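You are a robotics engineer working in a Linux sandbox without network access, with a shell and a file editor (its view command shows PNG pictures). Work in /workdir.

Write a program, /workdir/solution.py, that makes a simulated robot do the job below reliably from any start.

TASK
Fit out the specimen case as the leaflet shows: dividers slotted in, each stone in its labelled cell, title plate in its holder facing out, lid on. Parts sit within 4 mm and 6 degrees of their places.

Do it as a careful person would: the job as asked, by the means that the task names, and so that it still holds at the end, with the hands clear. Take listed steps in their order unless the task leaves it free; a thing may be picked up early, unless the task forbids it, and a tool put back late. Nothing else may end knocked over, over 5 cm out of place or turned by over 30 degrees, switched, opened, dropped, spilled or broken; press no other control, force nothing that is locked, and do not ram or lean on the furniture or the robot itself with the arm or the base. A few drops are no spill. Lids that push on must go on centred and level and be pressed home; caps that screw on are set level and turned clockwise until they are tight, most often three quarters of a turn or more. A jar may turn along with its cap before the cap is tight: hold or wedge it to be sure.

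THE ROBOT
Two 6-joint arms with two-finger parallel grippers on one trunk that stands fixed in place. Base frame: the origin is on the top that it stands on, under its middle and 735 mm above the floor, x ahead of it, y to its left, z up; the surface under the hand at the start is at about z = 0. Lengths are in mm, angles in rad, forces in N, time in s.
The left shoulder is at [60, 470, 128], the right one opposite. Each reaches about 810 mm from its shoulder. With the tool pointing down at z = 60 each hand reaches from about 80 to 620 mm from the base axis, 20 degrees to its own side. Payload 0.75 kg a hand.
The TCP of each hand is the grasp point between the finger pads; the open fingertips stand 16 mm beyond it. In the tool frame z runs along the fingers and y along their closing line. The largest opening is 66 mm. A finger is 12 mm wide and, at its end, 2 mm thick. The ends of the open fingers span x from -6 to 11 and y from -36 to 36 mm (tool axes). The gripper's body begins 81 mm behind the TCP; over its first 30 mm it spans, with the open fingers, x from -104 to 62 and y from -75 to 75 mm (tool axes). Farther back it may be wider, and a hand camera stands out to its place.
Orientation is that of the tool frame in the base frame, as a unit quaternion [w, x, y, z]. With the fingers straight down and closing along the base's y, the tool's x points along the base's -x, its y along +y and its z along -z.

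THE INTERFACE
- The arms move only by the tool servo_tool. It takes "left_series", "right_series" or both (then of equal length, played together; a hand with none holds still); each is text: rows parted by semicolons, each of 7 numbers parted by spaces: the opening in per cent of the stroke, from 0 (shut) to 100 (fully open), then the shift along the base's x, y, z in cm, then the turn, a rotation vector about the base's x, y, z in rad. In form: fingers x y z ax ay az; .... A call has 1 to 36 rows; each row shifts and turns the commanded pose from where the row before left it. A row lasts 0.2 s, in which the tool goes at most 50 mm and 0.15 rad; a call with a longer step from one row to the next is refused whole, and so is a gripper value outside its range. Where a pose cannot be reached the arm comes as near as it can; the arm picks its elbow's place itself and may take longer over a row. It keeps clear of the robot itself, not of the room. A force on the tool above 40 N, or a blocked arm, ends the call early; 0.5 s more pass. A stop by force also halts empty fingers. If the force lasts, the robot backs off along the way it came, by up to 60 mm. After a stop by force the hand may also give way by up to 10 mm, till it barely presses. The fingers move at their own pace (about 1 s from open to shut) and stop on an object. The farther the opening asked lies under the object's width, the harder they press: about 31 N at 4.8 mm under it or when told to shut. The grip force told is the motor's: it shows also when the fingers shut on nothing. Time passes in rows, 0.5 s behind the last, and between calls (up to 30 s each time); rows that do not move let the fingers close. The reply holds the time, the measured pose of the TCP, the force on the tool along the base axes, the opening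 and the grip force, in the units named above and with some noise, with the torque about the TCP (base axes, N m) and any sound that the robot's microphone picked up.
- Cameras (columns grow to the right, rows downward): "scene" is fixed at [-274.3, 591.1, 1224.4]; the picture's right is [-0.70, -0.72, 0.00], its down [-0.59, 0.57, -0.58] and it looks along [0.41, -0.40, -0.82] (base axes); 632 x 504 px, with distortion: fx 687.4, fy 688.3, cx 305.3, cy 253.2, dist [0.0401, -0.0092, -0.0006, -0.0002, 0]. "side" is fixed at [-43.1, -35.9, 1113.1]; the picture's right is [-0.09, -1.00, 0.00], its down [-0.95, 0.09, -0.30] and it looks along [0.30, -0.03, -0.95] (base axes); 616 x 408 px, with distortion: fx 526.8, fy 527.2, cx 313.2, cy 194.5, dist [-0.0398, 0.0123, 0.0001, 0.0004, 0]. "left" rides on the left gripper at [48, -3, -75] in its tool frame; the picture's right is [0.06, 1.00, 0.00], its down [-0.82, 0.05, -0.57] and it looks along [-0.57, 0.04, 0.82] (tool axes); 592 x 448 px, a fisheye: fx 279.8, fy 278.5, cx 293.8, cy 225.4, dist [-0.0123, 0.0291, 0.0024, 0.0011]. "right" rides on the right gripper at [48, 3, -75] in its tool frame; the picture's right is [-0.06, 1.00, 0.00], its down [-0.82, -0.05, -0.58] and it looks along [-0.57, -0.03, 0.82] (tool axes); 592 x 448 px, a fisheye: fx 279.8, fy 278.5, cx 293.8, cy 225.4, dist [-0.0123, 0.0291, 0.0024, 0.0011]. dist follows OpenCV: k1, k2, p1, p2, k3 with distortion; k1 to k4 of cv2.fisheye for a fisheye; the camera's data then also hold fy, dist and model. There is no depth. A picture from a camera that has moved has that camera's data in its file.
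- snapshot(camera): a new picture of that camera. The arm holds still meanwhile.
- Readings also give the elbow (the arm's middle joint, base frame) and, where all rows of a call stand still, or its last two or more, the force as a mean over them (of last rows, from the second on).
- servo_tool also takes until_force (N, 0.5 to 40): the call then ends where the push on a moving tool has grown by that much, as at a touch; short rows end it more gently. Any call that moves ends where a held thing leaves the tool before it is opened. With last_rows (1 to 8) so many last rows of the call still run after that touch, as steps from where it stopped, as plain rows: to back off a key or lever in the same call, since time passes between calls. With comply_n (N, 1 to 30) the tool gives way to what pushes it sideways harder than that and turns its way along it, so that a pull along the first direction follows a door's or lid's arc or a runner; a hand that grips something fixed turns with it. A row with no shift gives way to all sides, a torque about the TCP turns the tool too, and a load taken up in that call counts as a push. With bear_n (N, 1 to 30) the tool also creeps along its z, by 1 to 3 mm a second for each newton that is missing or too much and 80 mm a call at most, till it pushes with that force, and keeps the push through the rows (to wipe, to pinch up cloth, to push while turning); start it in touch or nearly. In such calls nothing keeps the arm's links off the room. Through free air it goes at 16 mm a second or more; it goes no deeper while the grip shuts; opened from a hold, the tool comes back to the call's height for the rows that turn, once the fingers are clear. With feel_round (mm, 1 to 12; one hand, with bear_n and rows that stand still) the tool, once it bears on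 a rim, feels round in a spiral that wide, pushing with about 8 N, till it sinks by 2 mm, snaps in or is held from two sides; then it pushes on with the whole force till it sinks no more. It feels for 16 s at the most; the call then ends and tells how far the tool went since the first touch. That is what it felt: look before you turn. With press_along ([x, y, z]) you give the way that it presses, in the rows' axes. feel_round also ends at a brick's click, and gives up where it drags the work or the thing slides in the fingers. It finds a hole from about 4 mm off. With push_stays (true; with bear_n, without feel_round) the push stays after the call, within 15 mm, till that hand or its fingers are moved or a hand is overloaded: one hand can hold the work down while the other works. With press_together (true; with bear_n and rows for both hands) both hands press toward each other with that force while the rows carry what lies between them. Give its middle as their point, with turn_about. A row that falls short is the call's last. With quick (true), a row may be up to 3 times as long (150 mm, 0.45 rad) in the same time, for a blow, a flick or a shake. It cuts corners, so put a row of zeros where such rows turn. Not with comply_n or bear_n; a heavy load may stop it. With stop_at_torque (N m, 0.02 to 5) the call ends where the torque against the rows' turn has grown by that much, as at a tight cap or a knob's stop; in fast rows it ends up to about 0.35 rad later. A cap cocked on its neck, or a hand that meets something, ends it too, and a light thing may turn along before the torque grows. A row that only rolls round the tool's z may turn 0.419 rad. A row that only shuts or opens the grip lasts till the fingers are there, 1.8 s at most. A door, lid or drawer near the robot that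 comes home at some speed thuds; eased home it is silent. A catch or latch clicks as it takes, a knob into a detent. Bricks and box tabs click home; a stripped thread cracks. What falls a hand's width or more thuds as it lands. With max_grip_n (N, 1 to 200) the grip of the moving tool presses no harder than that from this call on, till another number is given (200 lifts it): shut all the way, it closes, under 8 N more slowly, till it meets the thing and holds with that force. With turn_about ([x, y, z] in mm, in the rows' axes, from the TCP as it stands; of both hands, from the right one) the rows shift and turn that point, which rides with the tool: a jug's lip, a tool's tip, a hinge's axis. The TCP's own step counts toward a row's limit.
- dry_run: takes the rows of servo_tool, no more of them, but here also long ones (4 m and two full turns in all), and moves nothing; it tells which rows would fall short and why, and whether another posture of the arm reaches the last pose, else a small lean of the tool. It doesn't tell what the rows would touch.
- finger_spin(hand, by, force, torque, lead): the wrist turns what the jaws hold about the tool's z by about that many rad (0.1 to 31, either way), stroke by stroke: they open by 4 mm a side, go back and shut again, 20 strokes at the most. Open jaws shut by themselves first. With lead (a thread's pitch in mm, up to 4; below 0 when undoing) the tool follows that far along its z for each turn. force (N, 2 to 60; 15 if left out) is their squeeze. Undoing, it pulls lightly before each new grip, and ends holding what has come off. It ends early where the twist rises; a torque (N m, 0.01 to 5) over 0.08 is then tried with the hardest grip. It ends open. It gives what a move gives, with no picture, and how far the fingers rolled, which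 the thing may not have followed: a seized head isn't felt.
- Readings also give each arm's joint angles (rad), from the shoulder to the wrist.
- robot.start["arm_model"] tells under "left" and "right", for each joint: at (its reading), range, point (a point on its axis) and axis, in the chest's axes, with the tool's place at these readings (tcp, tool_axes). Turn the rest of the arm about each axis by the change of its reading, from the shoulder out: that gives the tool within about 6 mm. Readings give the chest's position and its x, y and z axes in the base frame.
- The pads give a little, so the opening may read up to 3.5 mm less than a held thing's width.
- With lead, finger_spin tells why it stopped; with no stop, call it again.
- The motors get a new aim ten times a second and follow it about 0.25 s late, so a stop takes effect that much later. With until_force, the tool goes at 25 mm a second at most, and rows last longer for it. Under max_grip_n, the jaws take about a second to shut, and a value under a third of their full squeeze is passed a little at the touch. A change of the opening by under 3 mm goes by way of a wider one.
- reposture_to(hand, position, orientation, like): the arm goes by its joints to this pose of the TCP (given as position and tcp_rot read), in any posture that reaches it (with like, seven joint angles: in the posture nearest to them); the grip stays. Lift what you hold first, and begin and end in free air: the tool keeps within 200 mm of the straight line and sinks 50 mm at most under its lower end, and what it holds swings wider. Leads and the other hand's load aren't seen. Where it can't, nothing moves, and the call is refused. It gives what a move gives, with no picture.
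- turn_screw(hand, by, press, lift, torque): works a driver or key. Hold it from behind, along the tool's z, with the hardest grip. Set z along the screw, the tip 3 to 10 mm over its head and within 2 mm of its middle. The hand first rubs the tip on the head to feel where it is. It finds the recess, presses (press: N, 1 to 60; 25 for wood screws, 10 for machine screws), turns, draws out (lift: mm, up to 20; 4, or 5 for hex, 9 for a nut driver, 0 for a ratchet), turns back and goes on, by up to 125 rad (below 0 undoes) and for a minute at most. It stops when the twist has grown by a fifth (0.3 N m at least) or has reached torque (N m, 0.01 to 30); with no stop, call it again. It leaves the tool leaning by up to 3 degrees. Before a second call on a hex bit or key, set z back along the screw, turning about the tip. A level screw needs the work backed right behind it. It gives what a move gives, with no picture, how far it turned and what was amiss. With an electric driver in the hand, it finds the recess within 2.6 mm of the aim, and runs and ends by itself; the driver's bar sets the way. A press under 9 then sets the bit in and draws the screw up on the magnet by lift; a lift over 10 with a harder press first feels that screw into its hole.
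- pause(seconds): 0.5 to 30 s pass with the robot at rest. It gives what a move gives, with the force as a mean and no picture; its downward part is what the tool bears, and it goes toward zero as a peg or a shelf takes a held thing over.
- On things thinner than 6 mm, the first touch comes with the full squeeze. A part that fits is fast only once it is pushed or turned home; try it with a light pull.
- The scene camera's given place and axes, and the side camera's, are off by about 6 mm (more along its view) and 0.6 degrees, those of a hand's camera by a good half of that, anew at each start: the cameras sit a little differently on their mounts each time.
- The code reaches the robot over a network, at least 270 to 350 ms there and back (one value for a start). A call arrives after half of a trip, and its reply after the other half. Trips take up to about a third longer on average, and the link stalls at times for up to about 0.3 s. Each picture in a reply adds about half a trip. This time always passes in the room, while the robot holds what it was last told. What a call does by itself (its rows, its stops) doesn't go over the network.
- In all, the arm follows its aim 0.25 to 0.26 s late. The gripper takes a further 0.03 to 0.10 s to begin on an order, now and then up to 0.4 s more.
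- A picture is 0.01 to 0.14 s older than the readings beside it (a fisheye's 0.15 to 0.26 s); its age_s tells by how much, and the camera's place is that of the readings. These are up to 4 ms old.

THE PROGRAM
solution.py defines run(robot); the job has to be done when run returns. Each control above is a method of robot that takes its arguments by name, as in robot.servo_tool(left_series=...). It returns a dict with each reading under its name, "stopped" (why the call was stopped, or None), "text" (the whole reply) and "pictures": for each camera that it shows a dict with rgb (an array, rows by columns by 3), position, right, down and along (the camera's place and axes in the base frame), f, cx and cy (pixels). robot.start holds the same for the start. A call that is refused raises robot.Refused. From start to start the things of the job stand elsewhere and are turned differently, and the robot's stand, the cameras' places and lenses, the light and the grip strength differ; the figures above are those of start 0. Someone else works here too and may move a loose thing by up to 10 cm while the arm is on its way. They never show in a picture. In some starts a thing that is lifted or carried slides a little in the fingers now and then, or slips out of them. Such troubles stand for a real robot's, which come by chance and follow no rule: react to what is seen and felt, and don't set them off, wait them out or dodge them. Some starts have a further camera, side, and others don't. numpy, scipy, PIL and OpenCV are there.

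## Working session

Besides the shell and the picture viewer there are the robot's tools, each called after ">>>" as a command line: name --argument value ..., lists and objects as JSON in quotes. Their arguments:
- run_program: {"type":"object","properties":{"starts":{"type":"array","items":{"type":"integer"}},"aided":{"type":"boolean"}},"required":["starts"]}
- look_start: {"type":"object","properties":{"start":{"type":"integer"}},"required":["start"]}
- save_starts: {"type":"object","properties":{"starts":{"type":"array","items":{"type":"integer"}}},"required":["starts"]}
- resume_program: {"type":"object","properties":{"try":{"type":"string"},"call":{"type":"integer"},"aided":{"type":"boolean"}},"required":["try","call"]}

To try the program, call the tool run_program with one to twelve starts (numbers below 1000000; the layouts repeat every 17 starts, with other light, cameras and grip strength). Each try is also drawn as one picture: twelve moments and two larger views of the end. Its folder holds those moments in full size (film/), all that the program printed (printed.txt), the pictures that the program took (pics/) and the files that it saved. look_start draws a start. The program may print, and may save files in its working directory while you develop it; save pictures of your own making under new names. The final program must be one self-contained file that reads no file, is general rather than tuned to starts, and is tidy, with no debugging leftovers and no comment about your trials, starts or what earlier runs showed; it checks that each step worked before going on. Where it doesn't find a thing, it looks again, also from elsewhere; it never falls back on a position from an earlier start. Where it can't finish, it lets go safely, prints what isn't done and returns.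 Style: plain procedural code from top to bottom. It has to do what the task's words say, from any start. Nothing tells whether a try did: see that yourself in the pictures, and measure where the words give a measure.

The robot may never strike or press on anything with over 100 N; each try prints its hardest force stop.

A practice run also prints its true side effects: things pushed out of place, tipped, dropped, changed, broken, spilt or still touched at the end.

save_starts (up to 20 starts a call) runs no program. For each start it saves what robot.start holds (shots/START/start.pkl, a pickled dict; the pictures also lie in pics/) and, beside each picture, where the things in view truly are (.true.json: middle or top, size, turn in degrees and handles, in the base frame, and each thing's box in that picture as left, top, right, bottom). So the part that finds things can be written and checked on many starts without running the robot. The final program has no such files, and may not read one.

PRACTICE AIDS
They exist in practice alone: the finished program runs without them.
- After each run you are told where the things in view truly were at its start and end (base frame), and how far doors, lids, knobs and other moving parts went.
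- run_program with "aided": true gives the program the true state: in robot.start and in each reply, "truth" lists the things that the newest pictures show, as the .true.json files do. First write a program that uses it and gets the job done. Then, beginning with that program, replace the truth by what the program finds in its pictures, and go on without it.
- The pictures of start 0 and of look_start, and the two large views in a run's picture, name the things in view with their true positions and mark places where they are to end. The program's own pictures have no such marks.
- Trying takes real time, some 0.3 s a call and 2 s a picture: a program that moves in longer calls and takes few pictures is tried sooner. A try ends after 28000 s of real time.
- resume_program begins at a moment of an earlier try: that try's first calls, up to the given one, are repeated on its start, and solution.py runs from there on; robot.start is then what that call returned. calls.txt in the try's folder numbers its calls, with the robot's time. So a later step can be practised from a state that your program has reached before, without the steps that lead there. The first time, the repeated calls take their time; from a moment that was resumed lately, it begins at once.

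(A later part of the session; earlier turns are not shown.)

>>> run_program --starts '[210,211,212,213,214,215,216,217,218,219]'

```text
start 210: the program ran to its end; ended at 1197 s after 451 calls; force stops 0; side effects: none; picture: runs/022_start210/film.png
truly, at the start (base frame, mm): specimen case middle [353.0, 90.0, 35.0], turned -5.0 degrees; short divider middle [470.0, -250.0, 22.0], turned -90.0 degrees; short divider middle [430.0, -250.0, 22.0], turned -90.0 degrees; short divider middle [390.0, -250.0, 22.0], turned -90.0 degrees; long divider middle [200.0, 345.0, 22.0], turned -90.0 degrees; long divider middle [255.0, 345.0, 22.0], turned -90.0 degrees; amethyst cluster middle [256.0, -66.0, 23.0], turned -161.0 degrees; pyrite cube middle [324.0, -144.0, 22.0], turned 43.0 degrees; malachite pebble middle [106.0, 65.0, 11.0], turned -10.0 degrees; quartz crystal middle [265.0, -437.0, 10.0], turned 156.0 degrees; jasper pebble middle [404.0, -92.0, 21.0], turned -1.0 degrees; fossil ammonite middle [195.0, -206.0, 17.0], turned 121.0 degrees; sodalite stone middle [328.0, -210.0, 22.0], turned -168.0 degrees; sulphur lump middle [67.0, 159.0, 13.0], turned -162.0 degrees; obsidian stone middle [175.0, 43.0, 20.0], turned -22.0 degrees; rose quartz middle [127.0, -325.0, 13.0], turned 151.0 degrees
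truly, at the end (base frame, mm): specimen case middle [353.0, 89.0, 35.0], turned -5.0 degrees; short divider middle [353.0, 92.0, 32.0], turned -95.0 degrees; short divider middle [415.0, 87.0, 32.0], turned -95.0 degrees; short divider middle [291.0, 98.0, 32.0], turned -95.0 degrees; long divider middle [351.0, 62.0, 32.0], turned 175.0 degrees; long divider middle [356.0, 123.0, 32.0], turned -5.0 degrees; amethyst cluster middle [267.0, 160.0, 33.0], turned -179.0 degrees; pyrite cube middle [326.0, 156.0, 32.0], turned 83.0 degrees; malachite pebble middle [390.0, 151.0, 30.0], turned 89.0 degrees; quartz crystal middle [27.0, 68.0, 10.0], turned -153.0 degrees; jasper pebble middle [261.0, 101.0, 31.0], turned -74.0 degrees; fossil ammonite middle [321.0, 94.0, 27.0], turned 145.0 degrees; sodalite stone middle [384.0, 88.0, 32.0], turned 66.0 degrees; sulphur lump middle [444.0, 85.0, 32.0], turned -176.0 degrees; obsidian stone middle [255.0, 37.0, 30.0], turned 87.0 degrees; rose quartz middle [318.0, 34.0, 32.0], turned -33.0 degrees
quartz crystal: the fingers did not close on the quartz crystal
quartz crystal: no hand can get hold of the quartz crystal
quartz crystal: no hand can get hold of the quartz crystal
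quartz crystal: no hand can get hold of the quartz crystal
quartz crystal: no hand can get hold of the quartz crystal
quartz crystal: no hand can get hold of the quartz crystal
quartz crystal: no hand can get hold of the quartz crystal
quartz crystal: no hand can get hold of the quartz crystal
quartz crystal: no hand can get hold of the quartz crystal
quartz crystal: no hand can get hold of the quartz crystal
quartz crystal: no hand can get hold of the quartz crystal
quartz crystal: no hand can get hold of the quartz crystal
quartz crystal: no hand can get hold of the quartz crystal
quartz crystal: no hand can get hold of the quartz crystal
quartz crystal: no hand can get hold of the quartz crystal
Not in place: quartz crystal

start 211: the program ran to its end; ended at 1321 s after 501 calls; force stops 0; side effects: none; picture: runs/022_start211/film.png
truly, at the start (base frame, mm): specimen case middle [397.0, 50.0, 35.0], turned -90.0 degrees; short divider middle [520.0, -250.0, 22.0], turned -90.0 degrees; short divider middle [480.0, -250.0, 22.0], turned -90.0 degrees; short divider middle [440.0, -250.0, 22.0], turned -90.0 degrees; long divider middle [250.0, 345.0, 22.0], turned -90.0 degrees; long divider middle [305.0, 345.0, 22.0], turned -90.0 degrees; amethyst cluster middle [385.0, -352.0, 23.0], turned -45.0 degrees; pyrite cube middle [195.0, -357.0, 12.0], turned -78.0 degrees; malachite pebble middle [591.0, -234.0, 11.0], turned -146.0 degrees; quartz crystal middle [201.0, -54.0, 10.0], turned 107.0 degrees; jasper pebble middle [364.0, -275.0, 21.0], turned 128.0 degrees; fossil ammonite middle [350.0, -143.0, 17.0], turned 144.0 degrees; sodalite stone middle [169.0, 12.0, 13.0], turned -153.0 degrees; sulphur lump middle [266.0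, -335.0, 22.0], turned -154.0 degrees; obsidian stone middle [341.0, -463.0, 11.0], turned 111.0 degrees; rose quartz middle [411.0, -468.0, 13.0], turned -151.0 degrees
truly, at the end (base frame, mm): specimen case middle [396.0, 50.0, 35.0], turned -90.0 degrees; short divider middle [400.0, -13.0, 32.0], turned 0.0 degrees; short divider middle [400.0, 50.0, 32.0], turned -180.0 degrees; short divider middle [400.0, 112.0, 32.0], turned -180.0 degrees; long divider middle [431.0, 50.0, 32.0], turned -90.0 degrees; long divider middle [369.0, 50.0, 32.0], turned -90.0 degrees; amethyst cluster middle [459.0, 142.0, 33.0], turned 87.0 degrees; pyrite cube middle [459.0, 79.0, 31.0], turned -100.0 degrees; malachite pebble middle [462.0, 17.0, 30.0], turned -140.0 degrees; quartz crystal middle [460.0, -40.0, 29.0], turned 91.0 degrees; jasper pebble middle [398.0, 142.0, 31.0], turned -91.0 degrees; fossil ammonite middle [399.0, 81.0, 27.0], turned 170.0 degrees; sodalite stone middle [397.0, 19.0, 32.0], turned 161.0 degrees; sulphur lump middle [396.0, -44.0, 32.0], turned -80.0 degrees; obsidian stone middle [336.0, 142.0, 30.0], turned -173.0 degrees; rose quartz middle [337.0, 82.0, 32.0], turned 111.0 degrees
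obsidian: the obsidian has slipped out of the fingers
The case is fitted out and closed.

start 212: the program ran to its end; ended at 1083 s after 424 calls; force stops 0; side effects: none; picture: runs/022_start212/film.png
truly, at the start (base frame, mm): specimen case middle [397.0, -50.0, 35.0], turned -90.0 degrees; short divider middle [520.0, -350.0, 22.0], turned -90.0 degrees; short divider middle [480.0, -350.0, 22.0], turned -90.0 degrees; short divider middle [440.0, -350.0, 22.0], turned -90.0 degrees; long divider middle [250.0, 245.0, 22.0], turned -90.0 degrees; long divider middle [305.0, 245.0, 22.0], turned -90.0 degrees; amethyst cluster middle [137.0, -112.0, 14.0], turned -102.0 degrees; pyrite cube middle [446.0, -228.0, 22.0], turned -86.0 degrees; malachite pebble middle [100.0, -282.0, 11.0], turned -83.0 degrees; quartz crystal middle [207.0, -271.0, 10.0], turned -95.0 degrees; jasper pebble middle [231.0, -547.0, 12.0], turned -37.0 degrees; fossil ammonite middle [161.0, -187.0, 8.0], turned -60.0 degrees; sodalite stone middle [378.0, -310.0, 22.0], turned -168.0 degrees; sulphur lump middle [248.0, -11.0, 22.0], turned -172.0 degrees; obsidian stone middle [399.0, -378.0, 20.0], turned 32.0 degrees; rose quartz middle [676.0, -310.0, 13.0], turned 4.0 degrees
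truly, at the end (base frame, mm): specimen case middle [396.0, -49.0, 35.0], turned -90.0 degrees; short divider middle [398.0, 13.0, 32.0], turned 0.0 degrees; short divider middle [399.0, -49.0, 32.0], turned 0.0 degrees; short divider middle [399.0, -111.0, 32.0], turned 0.0 degrees; long divider middle [368.0, -49.0, 32.0], turned 91.0 degrees; long divider middle [430.0, -49.0, 32.0], turned 90.0 degrees; amethyst cluster middle [460.0, 41.0, 33.0], turned -86.0 degrees; pyrite cube middle [458.0, -19.0, 32.0], turned -134.0 degrees; malachite pebble middle [459.0, -80.0, 30.0], turned 0.0 degrees; quartz crystal middle [461.0, -144.0, 29.0], turned -89.0 degrees; jasper pebble middle [396.0, 45.0, 31.0], turned -91.0 degrees; fossil ammonite middle [399.0, -17.0, 27.0], turned -148.0 degrees; sodalite stone middle [398.0, -81.0, 32.0], turned 162.0 degrees; sulphur lump middle [398.0, -142.0, 32.0], turned 112.0 degrees; obsidian stone middle [335.0, 43.0, 30.0], turned -62.0 degrees; rose quartz middle [333.0, -18.0, 32.0], turned -24.0 degrees
The case is fitted out and closed.

start 213: the program ran to its end; ended at 1216 s after 470 calls; force stops 0; side effects: none; picture: runs/022_start213/film.png
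truly, at the start (base frame, mm): specimen case middle [397.0, 50.0, 35.0], turned -90.0 degrees; short divider middle [520.0, -250.0, 22.0], turned -90.0 degrees; short divider middle [480.0, -250.0, 22.0], turned -90.0 degrees; short divider middle [440.0, -250.0, 22.0], turned -90.0 degrees; long divider middle [250.0, 345.0, 22.0], turned -90.0 degrees; long divider middle [305.0, 345.0, 22.0], turned -90.0 degrees; amethyst cluster middle [206.0, -29.0, 18.0], turned -178.0 degrees; pyrite cube middle [341.0, -118.0, 22.0], turned -36.0 degrees; malachite pebble middle [211.0, -287.0, 17.0], turned -22.0 degrees; quartz crystal middle [285.0, -205.0, 19.0], turned -136.0 degrees; jasper pebble middle [393.0, -451.0, 12.0], turned 157.0 degrees; fossil ammonite middle [171.0, -365.0, 8.0], turned 159.0 degrees; sodalite stone middle [161.0, 23.0, 13.0], turned -43.0 degrees; sulphur lump middle [172.0, 131.0, 13.0], turned 34.0 degrees; obsidian stone middle [94.0, -147.0, 11.0], turned -166.0 degrees; rose quartz middle [640.0, -268.0, 13.0], turned 137.0 degrees
truly, at the end (base frame, mm): specimen case middle [397.0, 50.0, 35.0], turned -90.0 degrees; short divider middle [400.0, -12.0, 32.0], turned 0.0 degrees; short divider middle [400.0, 112.0, 32.0], turned 0.0 degrees; short divider middle [400.0, 50.0, 32.0], turned -180.0 degrees; long divider middle [431.0, 50.0, 32.0], turned 90.0 degrees; long divider middle [369.0, 50.0, 32.0], turned -90.0 degrees; amethyst cluster middle [459.0, 149.0, 33.0], turned -84.0 degrees; pyrite cube middle [461.0, 81.0, 32.0], turned -89.0 degrees; malachite pebble middle [461.0, 21.0, 30.0], turned 29.0 degrees; quartz crystal middle [460.0, -47.0, 29.0], turned -90.0 degrees; jasper pebble middle [399.0, 143.0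, 31.0], turned -91.0 degrees; fossil ammonite middle [397.0, 81.0, 27.0], turned 122.0 degrees; sodalite stone middle [398.0, 17.0, 32.0], turned -15.0 degrees; sulphur lump middle [399.0, -44.0, 32.0], turned 95.0 degrees; obsidian stone middle [339.0, 142.0, 30.0], turned -173.0 degrees; rose quartz middle [336.0, 80.0, 32.0], turned 170.0 degrees
The case is fitted out and closed.

start 214: the program ran to its end; ended at 1272 s after 506 calls; force stops 0; side effects: none; picture: runs/022_start214/film.png
truly, at the start (base frame, mm): specimen case middle [397.0, 50.0, 35.0], turned -90.0 degrees; short divider middle [520.0, -250.0, 22.0], turned -90.0 degrees; short divider middle [480.0, -250.0, 22.0], turned -90.0 degrees; short divider middle [440.0, -250.0, 22.0], turned -90.0 degrees; long divider middle [250.0, 345.0, 22.0], turned -90.0 degrees; long divider middle [305.0, 345.0, 22.0], turned -90.0 degrees; amethyst cluster middle [119.0, -278.0, 14.0], turned -149.0 degrees; pyrite cube middle [184.0, -339.0, 13.0], turned 156.0 degrees; malachite pebble middle [190.0, 63.0, 11.0], turned -145.0 degrees; quartz crystal middle [144.0, -100.0, 10.0], turned 161.0 degrees; jasper pebble middle [258.0, -450.0, 12.0], turned 49.0 degrees; fossil ammonite middle [151.0, -38.0, 8.0], turned 72.0 degrees; sodalite stone middle [378.0, -210.0, 22.0], turned -168.0 degrees; sulphur lump middle [367.0, -141.0, 22.0], turned -101.0 degrees; obsidian stone middle [249.0, -231.0, 20.0], turned 173.0 degrees; rose quartz middle [353.0, -468.0, 13.0], turned -109.0 degrees
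truly, at the end (base frame, mm): specimen case middle [397.0, 50.0, 35.0], turned -90.0 degrees; short divider middle [400.0, -12.0, 32.0], turned 0.0 degrees; short divider middle [400.0, 112.0, 32.0], turned 0.0 degrees; short divider middle [400.0, 50.0, 32.0], turned -180.0 degrees; long divider middle [431.0, 50.0, 32.0], turned 90.0 degrees; long divider middle [369.0, 50.0, 32.0], turned -90.0 degrees; amethyst cluster middle [458.0, 145.0, 33.0], turned -86.0 degrees; pyrite cube middle [458.0, 82.0, 32.0], turned 94.0 degrees; malachite pebble middle [460.0, 18.0, 30.0], turned 177.0 degrees; quartz crystal middle [460.0, -48.0, 29.0], turned -90.0 degrees; jasper pebble middle [400.0, 142.0, 31.0], turned -89.0 degrees; fossil ammonite middle [398.0, 82.0, 27.0], turned -147.0 degrees; sodalite stone middle [398.0, 20.0, 32.0], turned 72.0 degrees; sulphur lump middle [398.0, -45.0, 32.0], turned -90.0 degrees; obsidian stone middle [336.0, 142.0, 30.0], turned -179.0 degrees; rose quartz middle [338.0, 84.0, 32.0], turned 126.0 degrees
third short divider: the third short divider does not go into its slots
jasper: the fingers did not close on the jasper
lid: the lid does not go in between the walls
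The case is fitted out and closed.

start 215: the program ran to its end; ended at 1283 s after 509 calls; force stops 0; side effects: none; picture: runs/022_start215/film.png
truly, at the start (base frame, mm): specimen case middle [397.0, 50.0, 35.0], turned -90.0 degrees; short divider middle [520.0, -250.0, 22.0], turned -90.0 degrees; short divider middle [480.0, -250.0, 22.0], turned -90.0 degrees; short divider middle [440.0, -250.0, 22.0], turned -90.0 degrees; long divider middle [250.0, 345.0, 22.0], turned -90.0 degrees; long divider middle [305.0, 345.0, 22.0], turned -90.0 degrees; amethyst cluster middle [64.0, -229.0, 14.0], turned -177.0 degrees; pyrite cube middle [143.0, -13.0, 13.0], turned 34.0 degrees; malachite pebble middle [244.0, 74.0, 20.0], turned -149.0 degrees; quartz crystal middle [626.0, -202.0, 10.0], turned 90.0 degrees; jasper pebble middle [618.0, -276.0, 12.0], turned 142.0 degrees; fossil ammonite middle [383.0, -150.0, 17.0], turned -160.0 degrees; sodalite stone middle [378.0, -210.0, 22.0], turned -168.0 degrees; sulphur lump middle [112.0, -99.0, 13.0], turned -12.0 degrees; obsidian stone middle [147.0, -359.0, 11.0], turned -15.0 degrees; rose quartz middle [306.0, -437.0, 13.0], turned -110.0 degrees
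truly, at the end (base frame, mm): specimen case middle [397.0, 49.0, 35.0], turned -90.0 degrees; short divider middle [400.0, -12.0, 32.0], turned 0.0 degrees; short divider middle [400.0, 111.0, 32.0], turned 0.0 degrees; short divider middle [400.0, 49.0, 32.0], turned 180.0 degrees; long divider middle [369.0, 49.0, 32.0], turned -90.0 degrees; long divider middle [431.0, 49.0, 32.0], turned 90.0 degrees; amethyst cluster middle [463.0, 140.0, 33.0], turned -85.0 degrees; pyrite cube middle [459.0, 80.0, 32.0], turned 92.0 degrees; malachite pebble middle [462.0, 19.0, 30.0], turned 176.0 degrees; quartz crystal middle [467.0, -44.0, 29.0], turned -5.0 degrees; jasper pebble middle [401.0, 142.0, 31.0], turned -92.0 degrees; fossil ammonite middle [400.0, 81.0, 27.0], turned -96.0 degrees; sodalite stone middle [402.0, 22.0, 32.0], turned 93.0 degrees; sulphur lump middle [399.0, -43.0, 32.0], turned -81.0 degrees; obsidian stone middle [337.0, 143.0, 30.0], turned 5.0 degrees; rose quartz middle [337.0, 82.0, 32.0], turned 112.0 degrees
title plate: the title plate does not go into its holder
The case is fitted out and closed.

start 216: the program ran to its end; ended at 1417 s after 540 calls; force stops 0; side effects: none; picture: runs/022_start216/film.png
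truly, at the start (base frame, mm): specimen case middle [397.0, 50.0, 35.0], turned -90.0 degrees; short divider middle [520.0, -250.0, 22.0], turned -90.0 degrees; short divider middle [480.0, -250.0, 22.0], turned -90.0 degrees; short divider middle [440.0, -250.0, 22.0], turned -90.0 degrees; long divider middle [250.0, 345.0, 22.0], turned -90.0 degrees; long divider middle [305.0, 345.0, 22.0], turned -90.0 degrees; amethyst cluster middle [181.0, -443.0, 14.0], turned -93.0 degrees; pyrite cube middle [140.0, -372.0, 13.0], turned -6.0 degrees; malachite pebble middle [582.0, -319.0, 11.0], turned -85.0 degrees; quartz crystal middle [167.0, 100.0, 10.0], turned 50.0 degrees; jasper pebble middle [204.0, -361.0, 16.0], turned 21.0 degrees; fossil ammonite middle [171.0, -201.0, 8.0], turned -56.0 degrees; sodalite stone middle [378.0, -210.0, 22.0], turned -168.0 degrees; sulphur lump middle [263.0, -353.0, 22.0], turned 58.0 degrees; obsidian stone middle [359.0, -408.0, 11.0], turned -85.0 degrees; rose quartz middle [95.0, -175.0, 13.0], turned -122.0 degrees
truly, at the end (base frame, mm): specimen case middle [396.0, 50.0, 35.0], turned -90.0 degrees; short divider middle [400.0, -12.0, 32.0], turned 0.0 degrees; short divider middle [400.0, 50.0, 32.0], turned -180.0 degrees; short divider middle [400.0, 112.0, 32.0], turned 0.0 degrees; long divider middle [431.0, 50.0, 32.0], turned 90.0 degrees; long divider middle [369.0, 50.0, 32.0], turned -90.0 degrees; amethyst cluster middle [461.0, 142.0, 33.0], turned -93.0 degrees; pyrite cube middle [461.0, 80.0, 32.0], turned -92.0 degrees; malachite pebble middle [463.0, 18.0, 30.0], turned -29.0 degrees; quartz crystal middle [461.0, -41.0, 29.0], turned 67.0 degrees; jasper pebble middle [398.0, 144.0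, 31.0], turned 91.0 degrees; fossil ammonite middle [398.0, 79.0, 27.0], turned -18.0 degrees; sodalite stone middle [397.0, 19.0, 32.0], turned 70.0 degrees; sulphur lump middle [399.0, -42.0, 32.0], turned 99.0 degrees; obsidian stone middle [337.0, 142.0, 30.0], turned -1.0 degrees; rose quartz middle [337.0, 79.0, 32.0], turned -148.0 degrees
second long divider: the second long divider does not go into its slots
third short divider: the third short divider does not go into its slots
sulphur: the sulphur is not where it was
The case is fitted out and closed.

start 217: the program ran to its end; ended at 1303 s after 488 calls; force stops 0; side effects: none; picture: runs/022_start217/film.png
truly, at the start (base frame, mm): specimen case middle [397.0, 50.0, 35.0], turned -90.0 degrees; short divider middle [520.0, -250.0, 22.0], turned -90.0 degrees; short divider middle [480.0, -250.0, 22.0], turned -90.0 degrees; short divider middle [440.0, -250.0, 22.0], turned -90.0 degrees; long divider middle [250.0, 345.0, 22.0], turned -90.0 degrees; long divider middle [305.0, 345.0, 22.0], turned -90.0 degrees; amethyst cluster middle [382.0, -363.0, 23.0], turned -159.0 degrees; pyrite cube middle [324.0, -123.0, 22.0], turned -128.0 degrees; malachite pebble middle [261.0, -172.0, 20.0], turned 5.0 degrees; quartz crystal middle [181.0, 183.0, 10.0], turned 84.0 degrees; jasper pebble middle [173.0, -359.0, 12.0], turned 116.0 degrees; fossil ammonite middle [281.0, -340.0, 17.0], turned 44.0 degrees; sodalite stone middle [181.0, -250.0, 13.0], turned 82.0 degrees; sulphur lump middle [324.0, -203.0, 22.0], turned 56.0 degrees; obsidian stone middle [566.0, -262.0, 11.0], turned 64.0 degrees; rose quartz middle [421.0, -468.0, 13.0], turned 69.0 degrees
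truly, at the end (base frame, mm): specimen case middle [397.0, 50.0, 35.0], turned -90.0 degrees; short divider middle [400.0, -12.0, 32.0], turned 0.0 degrees; short divider middle [400.0, 112.0, 32.0], turned 0.0 degrees; short divider middle [400.0, 50.0, 32.0], turned 180.0 degrees; long divider middle [431.0, 50.0, 32.0], turned 90.0 degrees; long divider middle [370.0, 50.0, 32.0], turned -90.0 degrees; amethyst cluster middle [461.0, 143.0, 33.0], turned -84.0 degrees; pyrite cube middle [465.0, 79.0, 32.0], turned 180.0 degrees; malachite pebble middle [461.0, 21.0, 30.0], turned 177.0 degrees; quartz crystal middle [461.0, -41.0, 29.0], turned 92.0 degrees; jasper pebble middle [399.0, 138.0, 31.0], turned -87.0 degrees; fossil ammonite middle [400.0, 79.0, 27.0], turned 134.0 degrees; sodalite stone middle [400.0, 20.0, 32.0], turned -112.0 degrees; sulphur lump middle [399.0, -43.0, 32.0], turned 90.0 degrees; obsidian stone middle [338.0, 142.0, 30.0], turned -172.0 degrees; rose quartz middle [336.0, 81.0, 32.0], turned -51.0 degrees
quartz crystal: the quartz crystal is not seen in its place
The case is fitted out and closed.

start 218: the program ran to its end; ended at 1213 s after 470 calls; force stops 0; side effects: none; picture: runs/022_start218/film.png
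truly, at the start (base frame, mm): specimen case middle [397.0, 50.0, 35.0], turned -90.0 degrees; short divider middle [520.0, -250.0, 22.0], turned -90.0 degrees; short divider middle [480.0, -250.0, 22.0], turned -90.0 degrees; short divider middle [440.0, -250.0, 22.0], turned -90.0 degrees; long divider middle [250.0, 345.0, 22.0], turned -90.0 degrees; long divider middle [305.0, 345.0, 22.0], turned -90.0 degrees; amethyst cluster middle [373.0, -442.0, 14.0], turned 40.0 degrees; pyrite cube middle [400.0, -281.0, 22.0], turned 72.0 degrees; malachite pebble middle [141.0, -31.0, 11.0], turned -4.0 degrees; quartz crystal middle [160.0, -203.0, 10.0], turned 146.0 degrees; jasper pebble middle [317.0, -200.0, 21.0], turned 139.0 degrees; fossil ammonite middle [386.0, -207.0, 17.0], turned 129.0 degrees; sodalite stone middle [158.0, -310.0, 13.0], turned 11.0 degrees; sulphur lump middle [282.0, -137.0, 22.0], turned 104.0 degrees; obsidian stone middle [150.0, -131.0, 11.0], turned -114.0 degrees; rose quartz middle [288.0, -449.0, 13.0], turned -115.0 degrees
truly, at the end (base frame, mm): specimen case middle [396.0, 50.0, 35.0], turned -90.0 degrees; short divider middle [400.0, -12.0, 32.0], turned 0.0 degrees; short divider middle [400.0, 112.0, 32.0], turned 0.0 degrees; short divider middle [400.0, 49.0, 32.0], turned -180.0 degrees; long divider middle [431.0, 50.0, 32.0], turned 90.0 degrees; long divider middle [369.0, 50.0, 32.0], turned -90.0 degrees; amethyst cluster middle [462.0, 140.0, 33.0], turned 101.0 degrees; pyrite cube middle [461.0, 82.0, 32.0], turned 0.0 degrees; malachite pebble middle [459.0, 19.0, 30.0], turned 138.0 degrees; quartz crystal middle [460.0, -37.0, 29.0], turned 89.0 degrees; jasper pebble middle [398.0, 143.0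, 31.0], turned -94.0 degrees; fossil ammonite middle [397.0, 79.0, 27.0], turned 122.0 degrees; sodalite stone middle [399.0, 17.0, 32.0], turned -110.0 degrees; sulphur lump middle [397.0, -43.0, 32.0], turned -25.0 degrees; obsidian stone middle [337.0, 141.0, 30.0], turned 143.0 degrees; rose quartz middle [335.0, 80.0, 32.0], turned 102.0 degrees
The case is fitted out and closed.

start 219: the program ran to its end; ended at 1234 s after 482 calls; force stops 0; side effects: none; picture: runs/022_start219/film.png
truly, at the start (base frame, mm): specimen case middle [397.0, -50.0, 35.0], turned -90.0 degrees; short divider middle [520.0, -350.0, 22.0], turned -90.0 degrees; short divider middle [480.0, -350.0, 22.0], turned -90.0 degrees; short divider middle [440.0, -350.0, 22.0], turned -90.0 degrees; long divider middle [250.0, 245.0, 22.0], turned -90.0 degrees; long divider middle [305.0, 245.0, 22.0], turned -90.0 degrees; amethyst cluster middle [414.0, -545.0, 14.0], turned 73.0 degrees; pyrite cube middle [231.0, -241.0, 22.0], turned 14.0 degrees; malachite pebble middle [236.0, -38.0, 20.0], turned 0.0 degrees; quartz crystal middle [110.0, -288.0, 10.0], turned 174.0 degrees; jasper pebble middle [396.0, -457.0, 21.0], turned -34.0 degrees; fossil ammonite middle [123.0, 18.0, 8.0], turned -120.0 degrees; sodalite stone middle [378.0, -310.0, 22.0], turned -168.0 degrees; sulphur lump middle [570.0, -320.0, 13.0], turned 145.0 degrees; obsidian stone middle [299.0, -308.0, 20.0], turned 156.0 degrees; rose quartz middle [515.0, -477.0, 22.0], turned -75.0 degrees
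truly, at the end (base frame, mm): specimen case middle [397.0, -50.0, 35.0], turned -90.0 degrees; short divider middle [400.0, -112.0, 32.0], turned 0.0 degrees; short divider middle [400.0, 12.0, 32.0], turned 0.0 degrees; short divider middle [400.0, -50.0, 32.0], turned 0.0 degrees; long divider middle [431.0, -50.0, 32.0], turned 90.0 degrees; long divider middle [369.0, -50.0, 32.0], turned -90.0 degrees; amethyst cluster middle [459.0, 45.0, 33.0], turned -72.0 degrees; pyrite cube middle [462.0, -18.0, 32.0], turned 45.0 degrees; malachite pebble middle [460.0, -81.0, 30.0], turned 0.0 degrees; quartz crystal middle [460.0, -141.0, 29.0], turned 90.0 degrees; jasper pebble middle [398.0, 44.0, 31.0], turned 108.0 degrees; fossil ammonite middle [400.0, -17.0, 27.0], turned -123.0 degrees; sodalite stone middle [401.0, -82.0, 32.0], turned 161.0 degrees; sulphur lump middle [400.0, -142.0, 32.0], turned 153.0 degrees; obsidian stone middle [337.0, 42.0, 30.0], turned -152.0 degrees; rose quartz middle [338.0, -21.0, 32.0], turned 16.0 degrees
second long divider: the second long divider does not go into its slots
second long divider: the second long divider does not go into its slots
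amethyst: the fingers did not close on the amethyst
The case is fitted out and closed.
```

```bash
cd /workdir; ls runs/022_start210/pics | grep png | sort -n | tr '\n' ' '; sed -n '/^# Choosing/,/^def insert_divider/p' solution.py | head -5; sed -n 1560,1850p solution.py
```

```text
000_left.png 000_right.png 000_scene.png 000_side.png 004_left.png 006_left.png 009_left.png 011_left.png 014_left.png 016_left.png 019_left.png 021_left.png 024_left.png 027_left.png 031_right.png 034_right.png 037_right.png 039_right.png 042_right.png 044_right.png 047_right.png 049_right.png 052_right.png 055_right.png 059_left.png 062_left.png 064_left.png 067_left.png 069_left.png 072_left.png 074_left.png 077_left.png 084_right.png 086_right.png 089_right.png 091_right.png 093_right.png 096_right.png 098_right.png 100_right.png 103_left.png 105_right.png 107_right.png 110_left.png 116_left.png 119_right.png 126_right.png 129_right.png 132_right.png 134_left.png 144_left.png 146_right.png 152_right.png 154_right.png 157_right.png 159_right.png 166_right.png 169_left.png 175_left.png 178_left.png 181_left.png 184_right.png 191_right.png 193_left.png 200_left.png 202_left.png 205_left.png 207_right.png 214_right.png 216_left.png 222_left.png 225_left.png 228_left.png 232_left.png 241_left.png 246_left.png 248_right.png 263_left.png 270_left.png 276_left.png 279_left.png 286_left.png 291_left.png 293_right.png 304_left.png 311_left.png 313_left.png 316_left.png 318_left.png 320_left.png 323_left.png 325_right.png 327_right.png 329_right.png 335_right.png 344_right.png 346_right.png 360_left.png 366_left.png 371_left.png 374_right.png 380_right.png 386_right.png 388_left.png 395_left.png 400_left.png 403_left.png 408_left.png 414_left.png 416_right.png 423_right.png 428_right.png 432_right.png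 438_right.png 446_right.png 449_left.png 455_left.png 460_left.png 462_right.png 464_right.png 466_right.png 473_right.png 475_left.png 479_right.png 481_right.png 482_left.png 487_right.png 489_left.png 497_left.png 503_left.png # Choosing hands, grasps and ways to put things in
# --------------------------------------------------------------------------

FINGERTIPS = shift(-3, 0, -16)      # the TCP, seen from the middle of the fingertips
KNOB_WIDTH = 18.5
# --------------------------------------------------------------------------
# Choosing hands, grasps and ways to put things in
# --------------------------------------------------------------------------

FINGERTIPS = shift(-3, 0, -16)      # the TCP, seen from the middle of the fingertips
KNOB_WIDTH = 18.5
# The title plate is let go leaning out, so that a finger has room between it and the case.
PLATE_FOOT, PLATE_LEAN = np.array([-103.6, 0, 11]), np.radians(14)
PASSING_COST = 4.0


def grasp_poses(places, bearings, tilts):
    """Tool poses with the fingertips at these places, turned about the plumb and tilted."""
    return shifts(places) @ turn('z', bearings) @ turn('y', tilts) @ POINTING_DOWN @ FINGERTIPS


def stone_grasps(name):
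    """Grasps that reach below a stone's middle, best with that middle on the fingers' axis."""
    bearing, tilt, kind = grid(np.arange(24) * np.pi / 12, np.linspace(-0.63, 0.63, 7), range(4)).T
    up, short = np.array([(0, 0), (0, 0.7), (3, 0), (6, 0)])[kind.astype(int)].T
    height = up - 0.56 * half_size(name)[2]
    ahead = height * np.tan(tilt) * (1 - short)
    places = np.c_[ahead * np.cos(bearing), ahead * np.sin(bearing), height]
    holds = grasp_poses(places, bearing, tilt)
    widths = grip_widths(name, holds)
    shallow = up ** 2 / 5 + 10 * short + 15 * (height > 0)
    return holds, (widths - widths.min()) / 2.5 + 2 * np.abs(tilt) + shallow


def knob_grasps():
    bearing, tilt = grid(np.radians(range(0, 360, 15)), np.radians(range(-40, 41, 8))).T
    places = np.c_[-9 * np.sin(tilt) * np.cos(bearing), -9 * np.sin(tilt) * np.sin(bearing),
                   16 - 9 * np.cos(tilt)]
    return grasp_poses(places, bearing, tilt), 3 * np.abs(tilt)


def strip_grasps(name, roll=0.0):
    """Grasps from above on a strip that has rolled this far about its length."""
    half_length, _, half_height = np.abs(turn('x', roll)[:3, :3]) @ half_size(name)
    if name == 'title plate':
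        offsets, depth = (-22, 0, 22), 7
    else:
        shares = np.array([-0.87, -0.65, -0.46, -0.24, 0, 0.24, 0.46, 0.65, 0.87])
        offsets, depth = shares * half_length, 16
    if half_height < 8:
        # It lies flat: the fingertips reach down beside it as far as there is room.
        along, bearing, tilt, up = grid(offsets[1:-1], (0, np.pi), np.radians(range(-30, 31, 15)),
                                        np.arange(0, 8, 1.2)).T
        heights, shallow = up - 4 - half_height + 5 * np.abs(np.sin(tilt)), 1.2 * up
    else:
        along, bearing, tilt, up = grid(offsets, (0, np.pi), np.radians(range(-40, 41, 10)),
                                        (0, 0.25)).T
        heights, shallow = half_height - min(depth, 2 * half_height - 3) * (1 - up), 6 * up
    holds = turn('x', -roll) @ grasp_poses(np.c_[along, 0 * along, heights], bearing, tilt)
    return holds, 2 * np.abs(along) / half_length + 2 * np.abs(tilt) + shallow


def grasps(name, pose):
    """The TCP's poses on a thing that lies like this, in the thing's frame, and their costs."""
    if name in STRIPS:
        return strip_grasps(name, roll_of(pose))
    return stone_grasps(name) if name in STONES else knob_grasps()


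def grip_widths(name, holds):
    """How wide a thing is along the closing line of each grasp."""
    across = holds[..., :3, 1]
    if name in STONES:
        steps = np.rint(np.arctan2(-across[..., 0], across[..., 1]) * 24 / np.pi)
        return things[name]['widths'][steps.astype(int) % 24]
    return 2 * np.abs(across) @ half_size(name) if name in STRIPS else KNOB_WIDTH * length(across)


def seat(name):
    """Where a thing belongs, in the frame of the case."""
    if name in STONES:
        cell, height = CELLS[list(STONES).index(name)], STONES[name][0][2]
        return shift(*cell + (RING_OFFSET / 2, 0, height / 2))
    if name in LONG_DIVIDERS:
        return shift(PITCH * (0.5 - LONG_DIVIDERS.index(name)), 0, 13) @ turn('z', np.pi / 2)
    if name in SHORT_DIVIDERS:
        return shift(0, PITCH * (1 - SHORT_DIVIDERS.index(name)), 13)
    if name == 'lid':
        return shift(z=RIM_HEIGHT)
    return shift(-104.7, 0, 13.5) @ turn('z', -np.pi / 2)


def releases(name):
    """The poses, in the frame of the case, at which a thing may be let go, and their costs."""
    if name in STONES:
        drop, bearing = grid((1, 4, 7, 10, 13, 16), np.arange(16) * np.pi / 8).T
        poses = np.array([shift(z=up) for up in drop]) @ seat(name) @ turn('z', bearing)
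        return poses, drop ** 2 / 20
    if name == 'title plate':
        leaning = shift(*PLATE_FOOT) @ turn('z', -np.pi / 2) @ turn('x', PLATE_LEAN) @ shift(z=15.5)
        return leaning[None], np.zeros(1)
    return np.array([seat(name), seat(name) @ HALF_TURN]), np.zeros(2)


def awkwardness(hand, tools, opening, name):
    """For each pose of the TCP, how hard it is to come down to; infinite where that can't be."""
    flat = tools.reshape(-1, 4, 4)
    joints = joints_for(hand, flat)
    margin = np.minimum(joint_margin(joints), joint_margin(joints_for(hand, shift(z=65) @ flat)))
    balls = hand_balls(opening)
    balls[balls[:, 3] > 0, 3] += 4
    cost = np.full(len(flat), np.inf)
    reachable = np.flatnonzero(margin > 0.02)
    for first in range(0, len(reachable), 200):
        some = reachable[first:first + 200]
        room = clearance(hand, joints[some], balls, [name], floor=0 if name in STRIPS else -2,
                         other_arm=False)
        strain = 0.2 / (margin[some] + 0.05) + 3 / (np.abs(room) + 0.7)
        cost[some] = np.where(room > 0.3, strain, np.inf)
        cost[some] += 12 * np.exp(-np.abs(base_gap(hand, joints[some], balls)) / 9)
    return (cost + 0.1 * np.abs(joints[:, 5] - arms[hand]['joints'][5])).reshape(tools.shape[:-2])


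def release_costs(hand, name, holds):
    """For each grasp and each way to let the thing go, the cost."""
    poses, costs = releases(name)
    tools = things['case']['pose'] @ poses @ holds[:, None]
    opening = np.median(grip_widths(name, holds)) + (3 if name == 'title plate' else 5)
    return awkwardness(hand, tools, opening, name) + costs


def cheapest(costs, count):
    """Indices of the lowest finite costs."""
    return np.argsort(costs)[:min(count, np.isfinite(costs).sum())]


def meeting(name, giver, given, given_costs, direct=True):
    """The best way to pass a strip from hand to hand: cost, both grasps, and its pose meanwhile.

    Unless the way has to be direct, the taker may be one that has to pass the strip back.
    """
    taker = OTHER[giver]
    taken, taken_costs = strip_grasps(name)
    if direct:
        taken_costs = taken_costs + release_costs(taker, name, taken).min(axis=1)
    giving, taking = cheapest(given_costs, 50), cheapest(taken_costs, 120)
    if not len(giving) or not len(taking):
        return None
    given, taken = given[giving], taken[taking]
    balls = hand_balls(grip_widths(name, given).max() + 20)
    givers = np.array([apply(tool, balls[:, :3]) for tool in given])
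    apart = np.array([ball_distance(givers, balls[:, 3], apply(tool, balls[:, :3]), balls[:, 3])
                      for tool in taken]).T
    pairs = np.where(apart > 14, 10 / np.maximum(apart, 1), np.inf)
    pairs += given_costs[giving, None] + taken_costs[taking]
    first, second = np.unravel_index(cheapest(pairs.ravel(), 1500), pairs.shape)
    x, y, z, bearing = grid((230, 300, 370), (-70, 0, 70), (130, 190),
                            np.radians(range(0, 360, 20))).T
    level = shifts(zip(x, y, z)) @ turn('z', bearing)
    ways = []
    attitudes = np.radians([(0, 0), (45, 0), (-45, 0), (90, 0), (-90, 0), (0, 90), (0, -90)])
    for roll, pitch in attitudes:
        poses = level @ turn('x', roll) @ turn('y', pitch)
        margins = [joint_margin(joints_for(hand, poses[:, None] @ holds))
                   for hand, holds in ((giver, given), (taker, taken))]
        strain = [np.where(margin > 0.12, 0.2 / (np.abs(margin) + 0.05), np.inf)
                  for margin in margins]
        cost = strain[0][:, first] + strain[1][:, second] + pairs[first, second]
        cost += abs(roll) + abs(pitch)
        ways += [(cost[place, pair], given[first[pair]], taken[second[pair]], poses[place])
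                 for place, pair in zip(*np.unravel_index(cheapest(cost.ravel(), 120), cost.shape))]
    for way in sorted(ways, key=lambda way: way[0]):
        _, giver_hold, taker_hold, pose = way
        joints = {giver: joints_for(giver, pose @ giver_hold),
                  taker: joints_for(taker, pose @ taker_hold)}
        (mine, radii), (theirs, _) = (arm_balls(hand, joints[hand], balls) for hand in HANDS)
        loaded = hand_balls(0, carried_points(name, inverse(giver_hold)))
        if (ball_distance(mine, radii, theirs[0], radii)[0] > 14
                and clearance(giver, joints[giver], loaded, [name], other_arm=False)[0] > 25
                and clearance(taker, joints[taker], balls, [name], other_arm=False)[0] > 25):
            return way
    return None


def choose_grasp(name, hands):
    """The hand that is to pick a thing up, its grasp, its opening, and whether it passes it on."""
    holds, costs = grasps(name, things[name]['pose'])
    tools, widths = things[name]['pose'] @ holds, grip_widths(name, holds)
    for failed in failed_grasps:
        unlike = length(((tools - failed)[:, :3] * [60, 60, 60, 1]).reshape(-1, 12))
        costs = costs + 5 * np.exp(-(unlike / 25) ** 2)
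    options = []
    for opening in sorted({widths.min() + 20, widths.min() + 9, widths.max() + 9}, reverse=True):
        tight = np.where(opening - widths > 8.9, np.abs(opening - widths - 20) / 11, np.inf)
        picks = {hand: costs + tight + awkwardness(hand, tools, opening, name) for hand in hands}
        for hand, pick in picks.items():
            if len(usable := cheapest(pick, 32 if name in STONES else 200)):
                total = pick[usable] + release_costs(hand, name, holds[usable]).min(axis=1)
                options.append((total.min(), hand, holds[usable[total.argmin()]], opening, False))
        for hand, pick in picks.items():
            if min((option[0] for option in options), default=0) <= pick.min() + PASSING_COST:
                continue
            if name in STRIPS and (way := meeting(name, hand, holds, pick)):
                options.append((way[0] + PASSING_COST, hand, way[1], opening, True))
            else:
                detour = PASSING_COST + (4 if name in STONES and name not in set_down else 20)
                options.append((pick.min() + detour, hand, holds[pick.argmin()], opening, True))
    options = [option for option in options if np.isfinite(option[0])]
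    if not options:
        raise Trouble(f'no hand can get hold of the {name}')
    return min(options, key=lambda option: option[0])[1:]


def free_spot(hand, name):
    """A pose on the table or the mat at which a hand can leave a thing, best for the other hand."""
    hold, opening = inverse(arms[hand]['in_hand']), arms[hand]['grip'] + 22
    lie = min(turn('x', np.arange(4) * np.pi / 2), key=lambda lie: (lie @ hold)[2, 2])
    x, y, bearing = grid(range(110, 520, 15), range(-420, 421, 20), np.arange(12) * np.pi / 6).T
    poses = shifts(zip(x, y)) @ turn('z', bearing) @ lie
    outline = half_size(name) * grid(np.linspace(-1, 1, 7), (-1, 1), (-1, 1))
    points = outline @ poses[:, :3, :3].transpose(0, 2, 1) + poses[:, None, :3, 3]
    levels = support_height(points)
    taken = covered(points, set(things) - {name, 'mat'}, 26, rests).any(axis=1)
    poses[:, 2, 3] = levels[:, 0] - apply(lie, carried_points(name, np.eye(4)))[:, 2].min()
    distance = np.hypot(x - 200, y + 45 * SIDE[hand])
    poses = poses[cheapest(np.where(taken | (np.ptp(levels, axis=1) > 0), np.inf, distance), 200)]
    poses = np.vstack([shift(z=drop) @ poses for drop in (1, 6)])
    cost = awkwardness(hand, poses @ hold, opening, name) + poses[:, 2, 3] / 3
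    if not len(usable := cheapest(cost, 30)):
        raise Trouble(f'there is no room to put the {name} down')
    holds, costs = grasps(name, lie)
    fetching = awkwardness(OTHER[hand], poses[usable, None] @ holds[cheapest(costs, 120)][::3],
                           opening, name)
    return poses[usable[np.argmin(cost[usable] + fetching.min(axis=1).clip(max=30))]]


# --------------------------------------------------------------------------
# Taking hold, passing on and letting go
# --------------------------------------------------------------------------

BLANK_INK = 0.09    # the most print that the back of the title plate seems to bear


def go(hand, goal, step=14, within=None):
    """Slide the TCP to a pose; with within, correct it until it is that near."""
    if slide(hand, goal, step):
        raise Trouble(f'the {hand} hand met something on its way')
    if within:
        settle(hand, goal, within)


def carry(hand, pose, step=14, within=None):
    """Slide the thing in a hand to a pose."""
    go(hand, pose @ inverse(arms[hand]['in_hand']), step, within)


def guide(hand, poses):
    """Lead the thing in a hand through some poses, one a row."""
    if follow(hand, joints_for(hand, np.array(poses) @ inverse(arms[hand]['in_hand']))):
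        raise Trouble(f'the {hand} hand met something on its way')


def hover(hand, tool):
    travel(hand, joints_for(hand, hover_pose(hand, tool)))


def take_hold(hand, name):
    """Close the fingers on a thing, which they draw to their middle."""
    arm = arms[hand]
    in_hand = inverse(tool_pose(hand)) @ things[name]['pose']
    width, opening = grip_widths(name, inverse(in_hand)), arm['opening']
    set_opening(hand, 0)
    if not (1 if name in STRIPS else width / 2) < arm['width'] < 1.35 * width + 4:
        doubted.add(name)
        set_opening(hand, opening)
        raise Trouble(f'the fingers did not close on the {name}')
    if name in STRIPS:
        along, across = in_hand[:3, 0] * (1, 0, 1), in_hand[:3, 1]
        if arm['width'] < 8:
            across = across * (0, 1, 0)
        axes = np.array([along, np.cross(np.cross(along, across), along), np.cross(along, across)])
        in_hand[:3, :3] = axes.T / length(axes)
    in_hand[1, 3] = 0
    arm.update(held=name, in_hand=in_hand, grip=arm['width'])


def let_go(hand, gap_width):
    arms[hand]['held'] = None
    set_opening(hand, arms[hand]['grip'] + gap_width)


def side_view(hand, name, pose):
    """Let a hand photograph a strip at this pose: the title, or the face that suits the hand."""
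    half = half_size(name)
    points = apply(pose, half * grid(np.linspace(-1, 1, 7), [0], (0, 1)))
    eyes = pose[:3, 3] + (np.outer((-1, 1), pose[:3, 1]) + (0, 0, 1)) * (90 + half[0] / 2)
```

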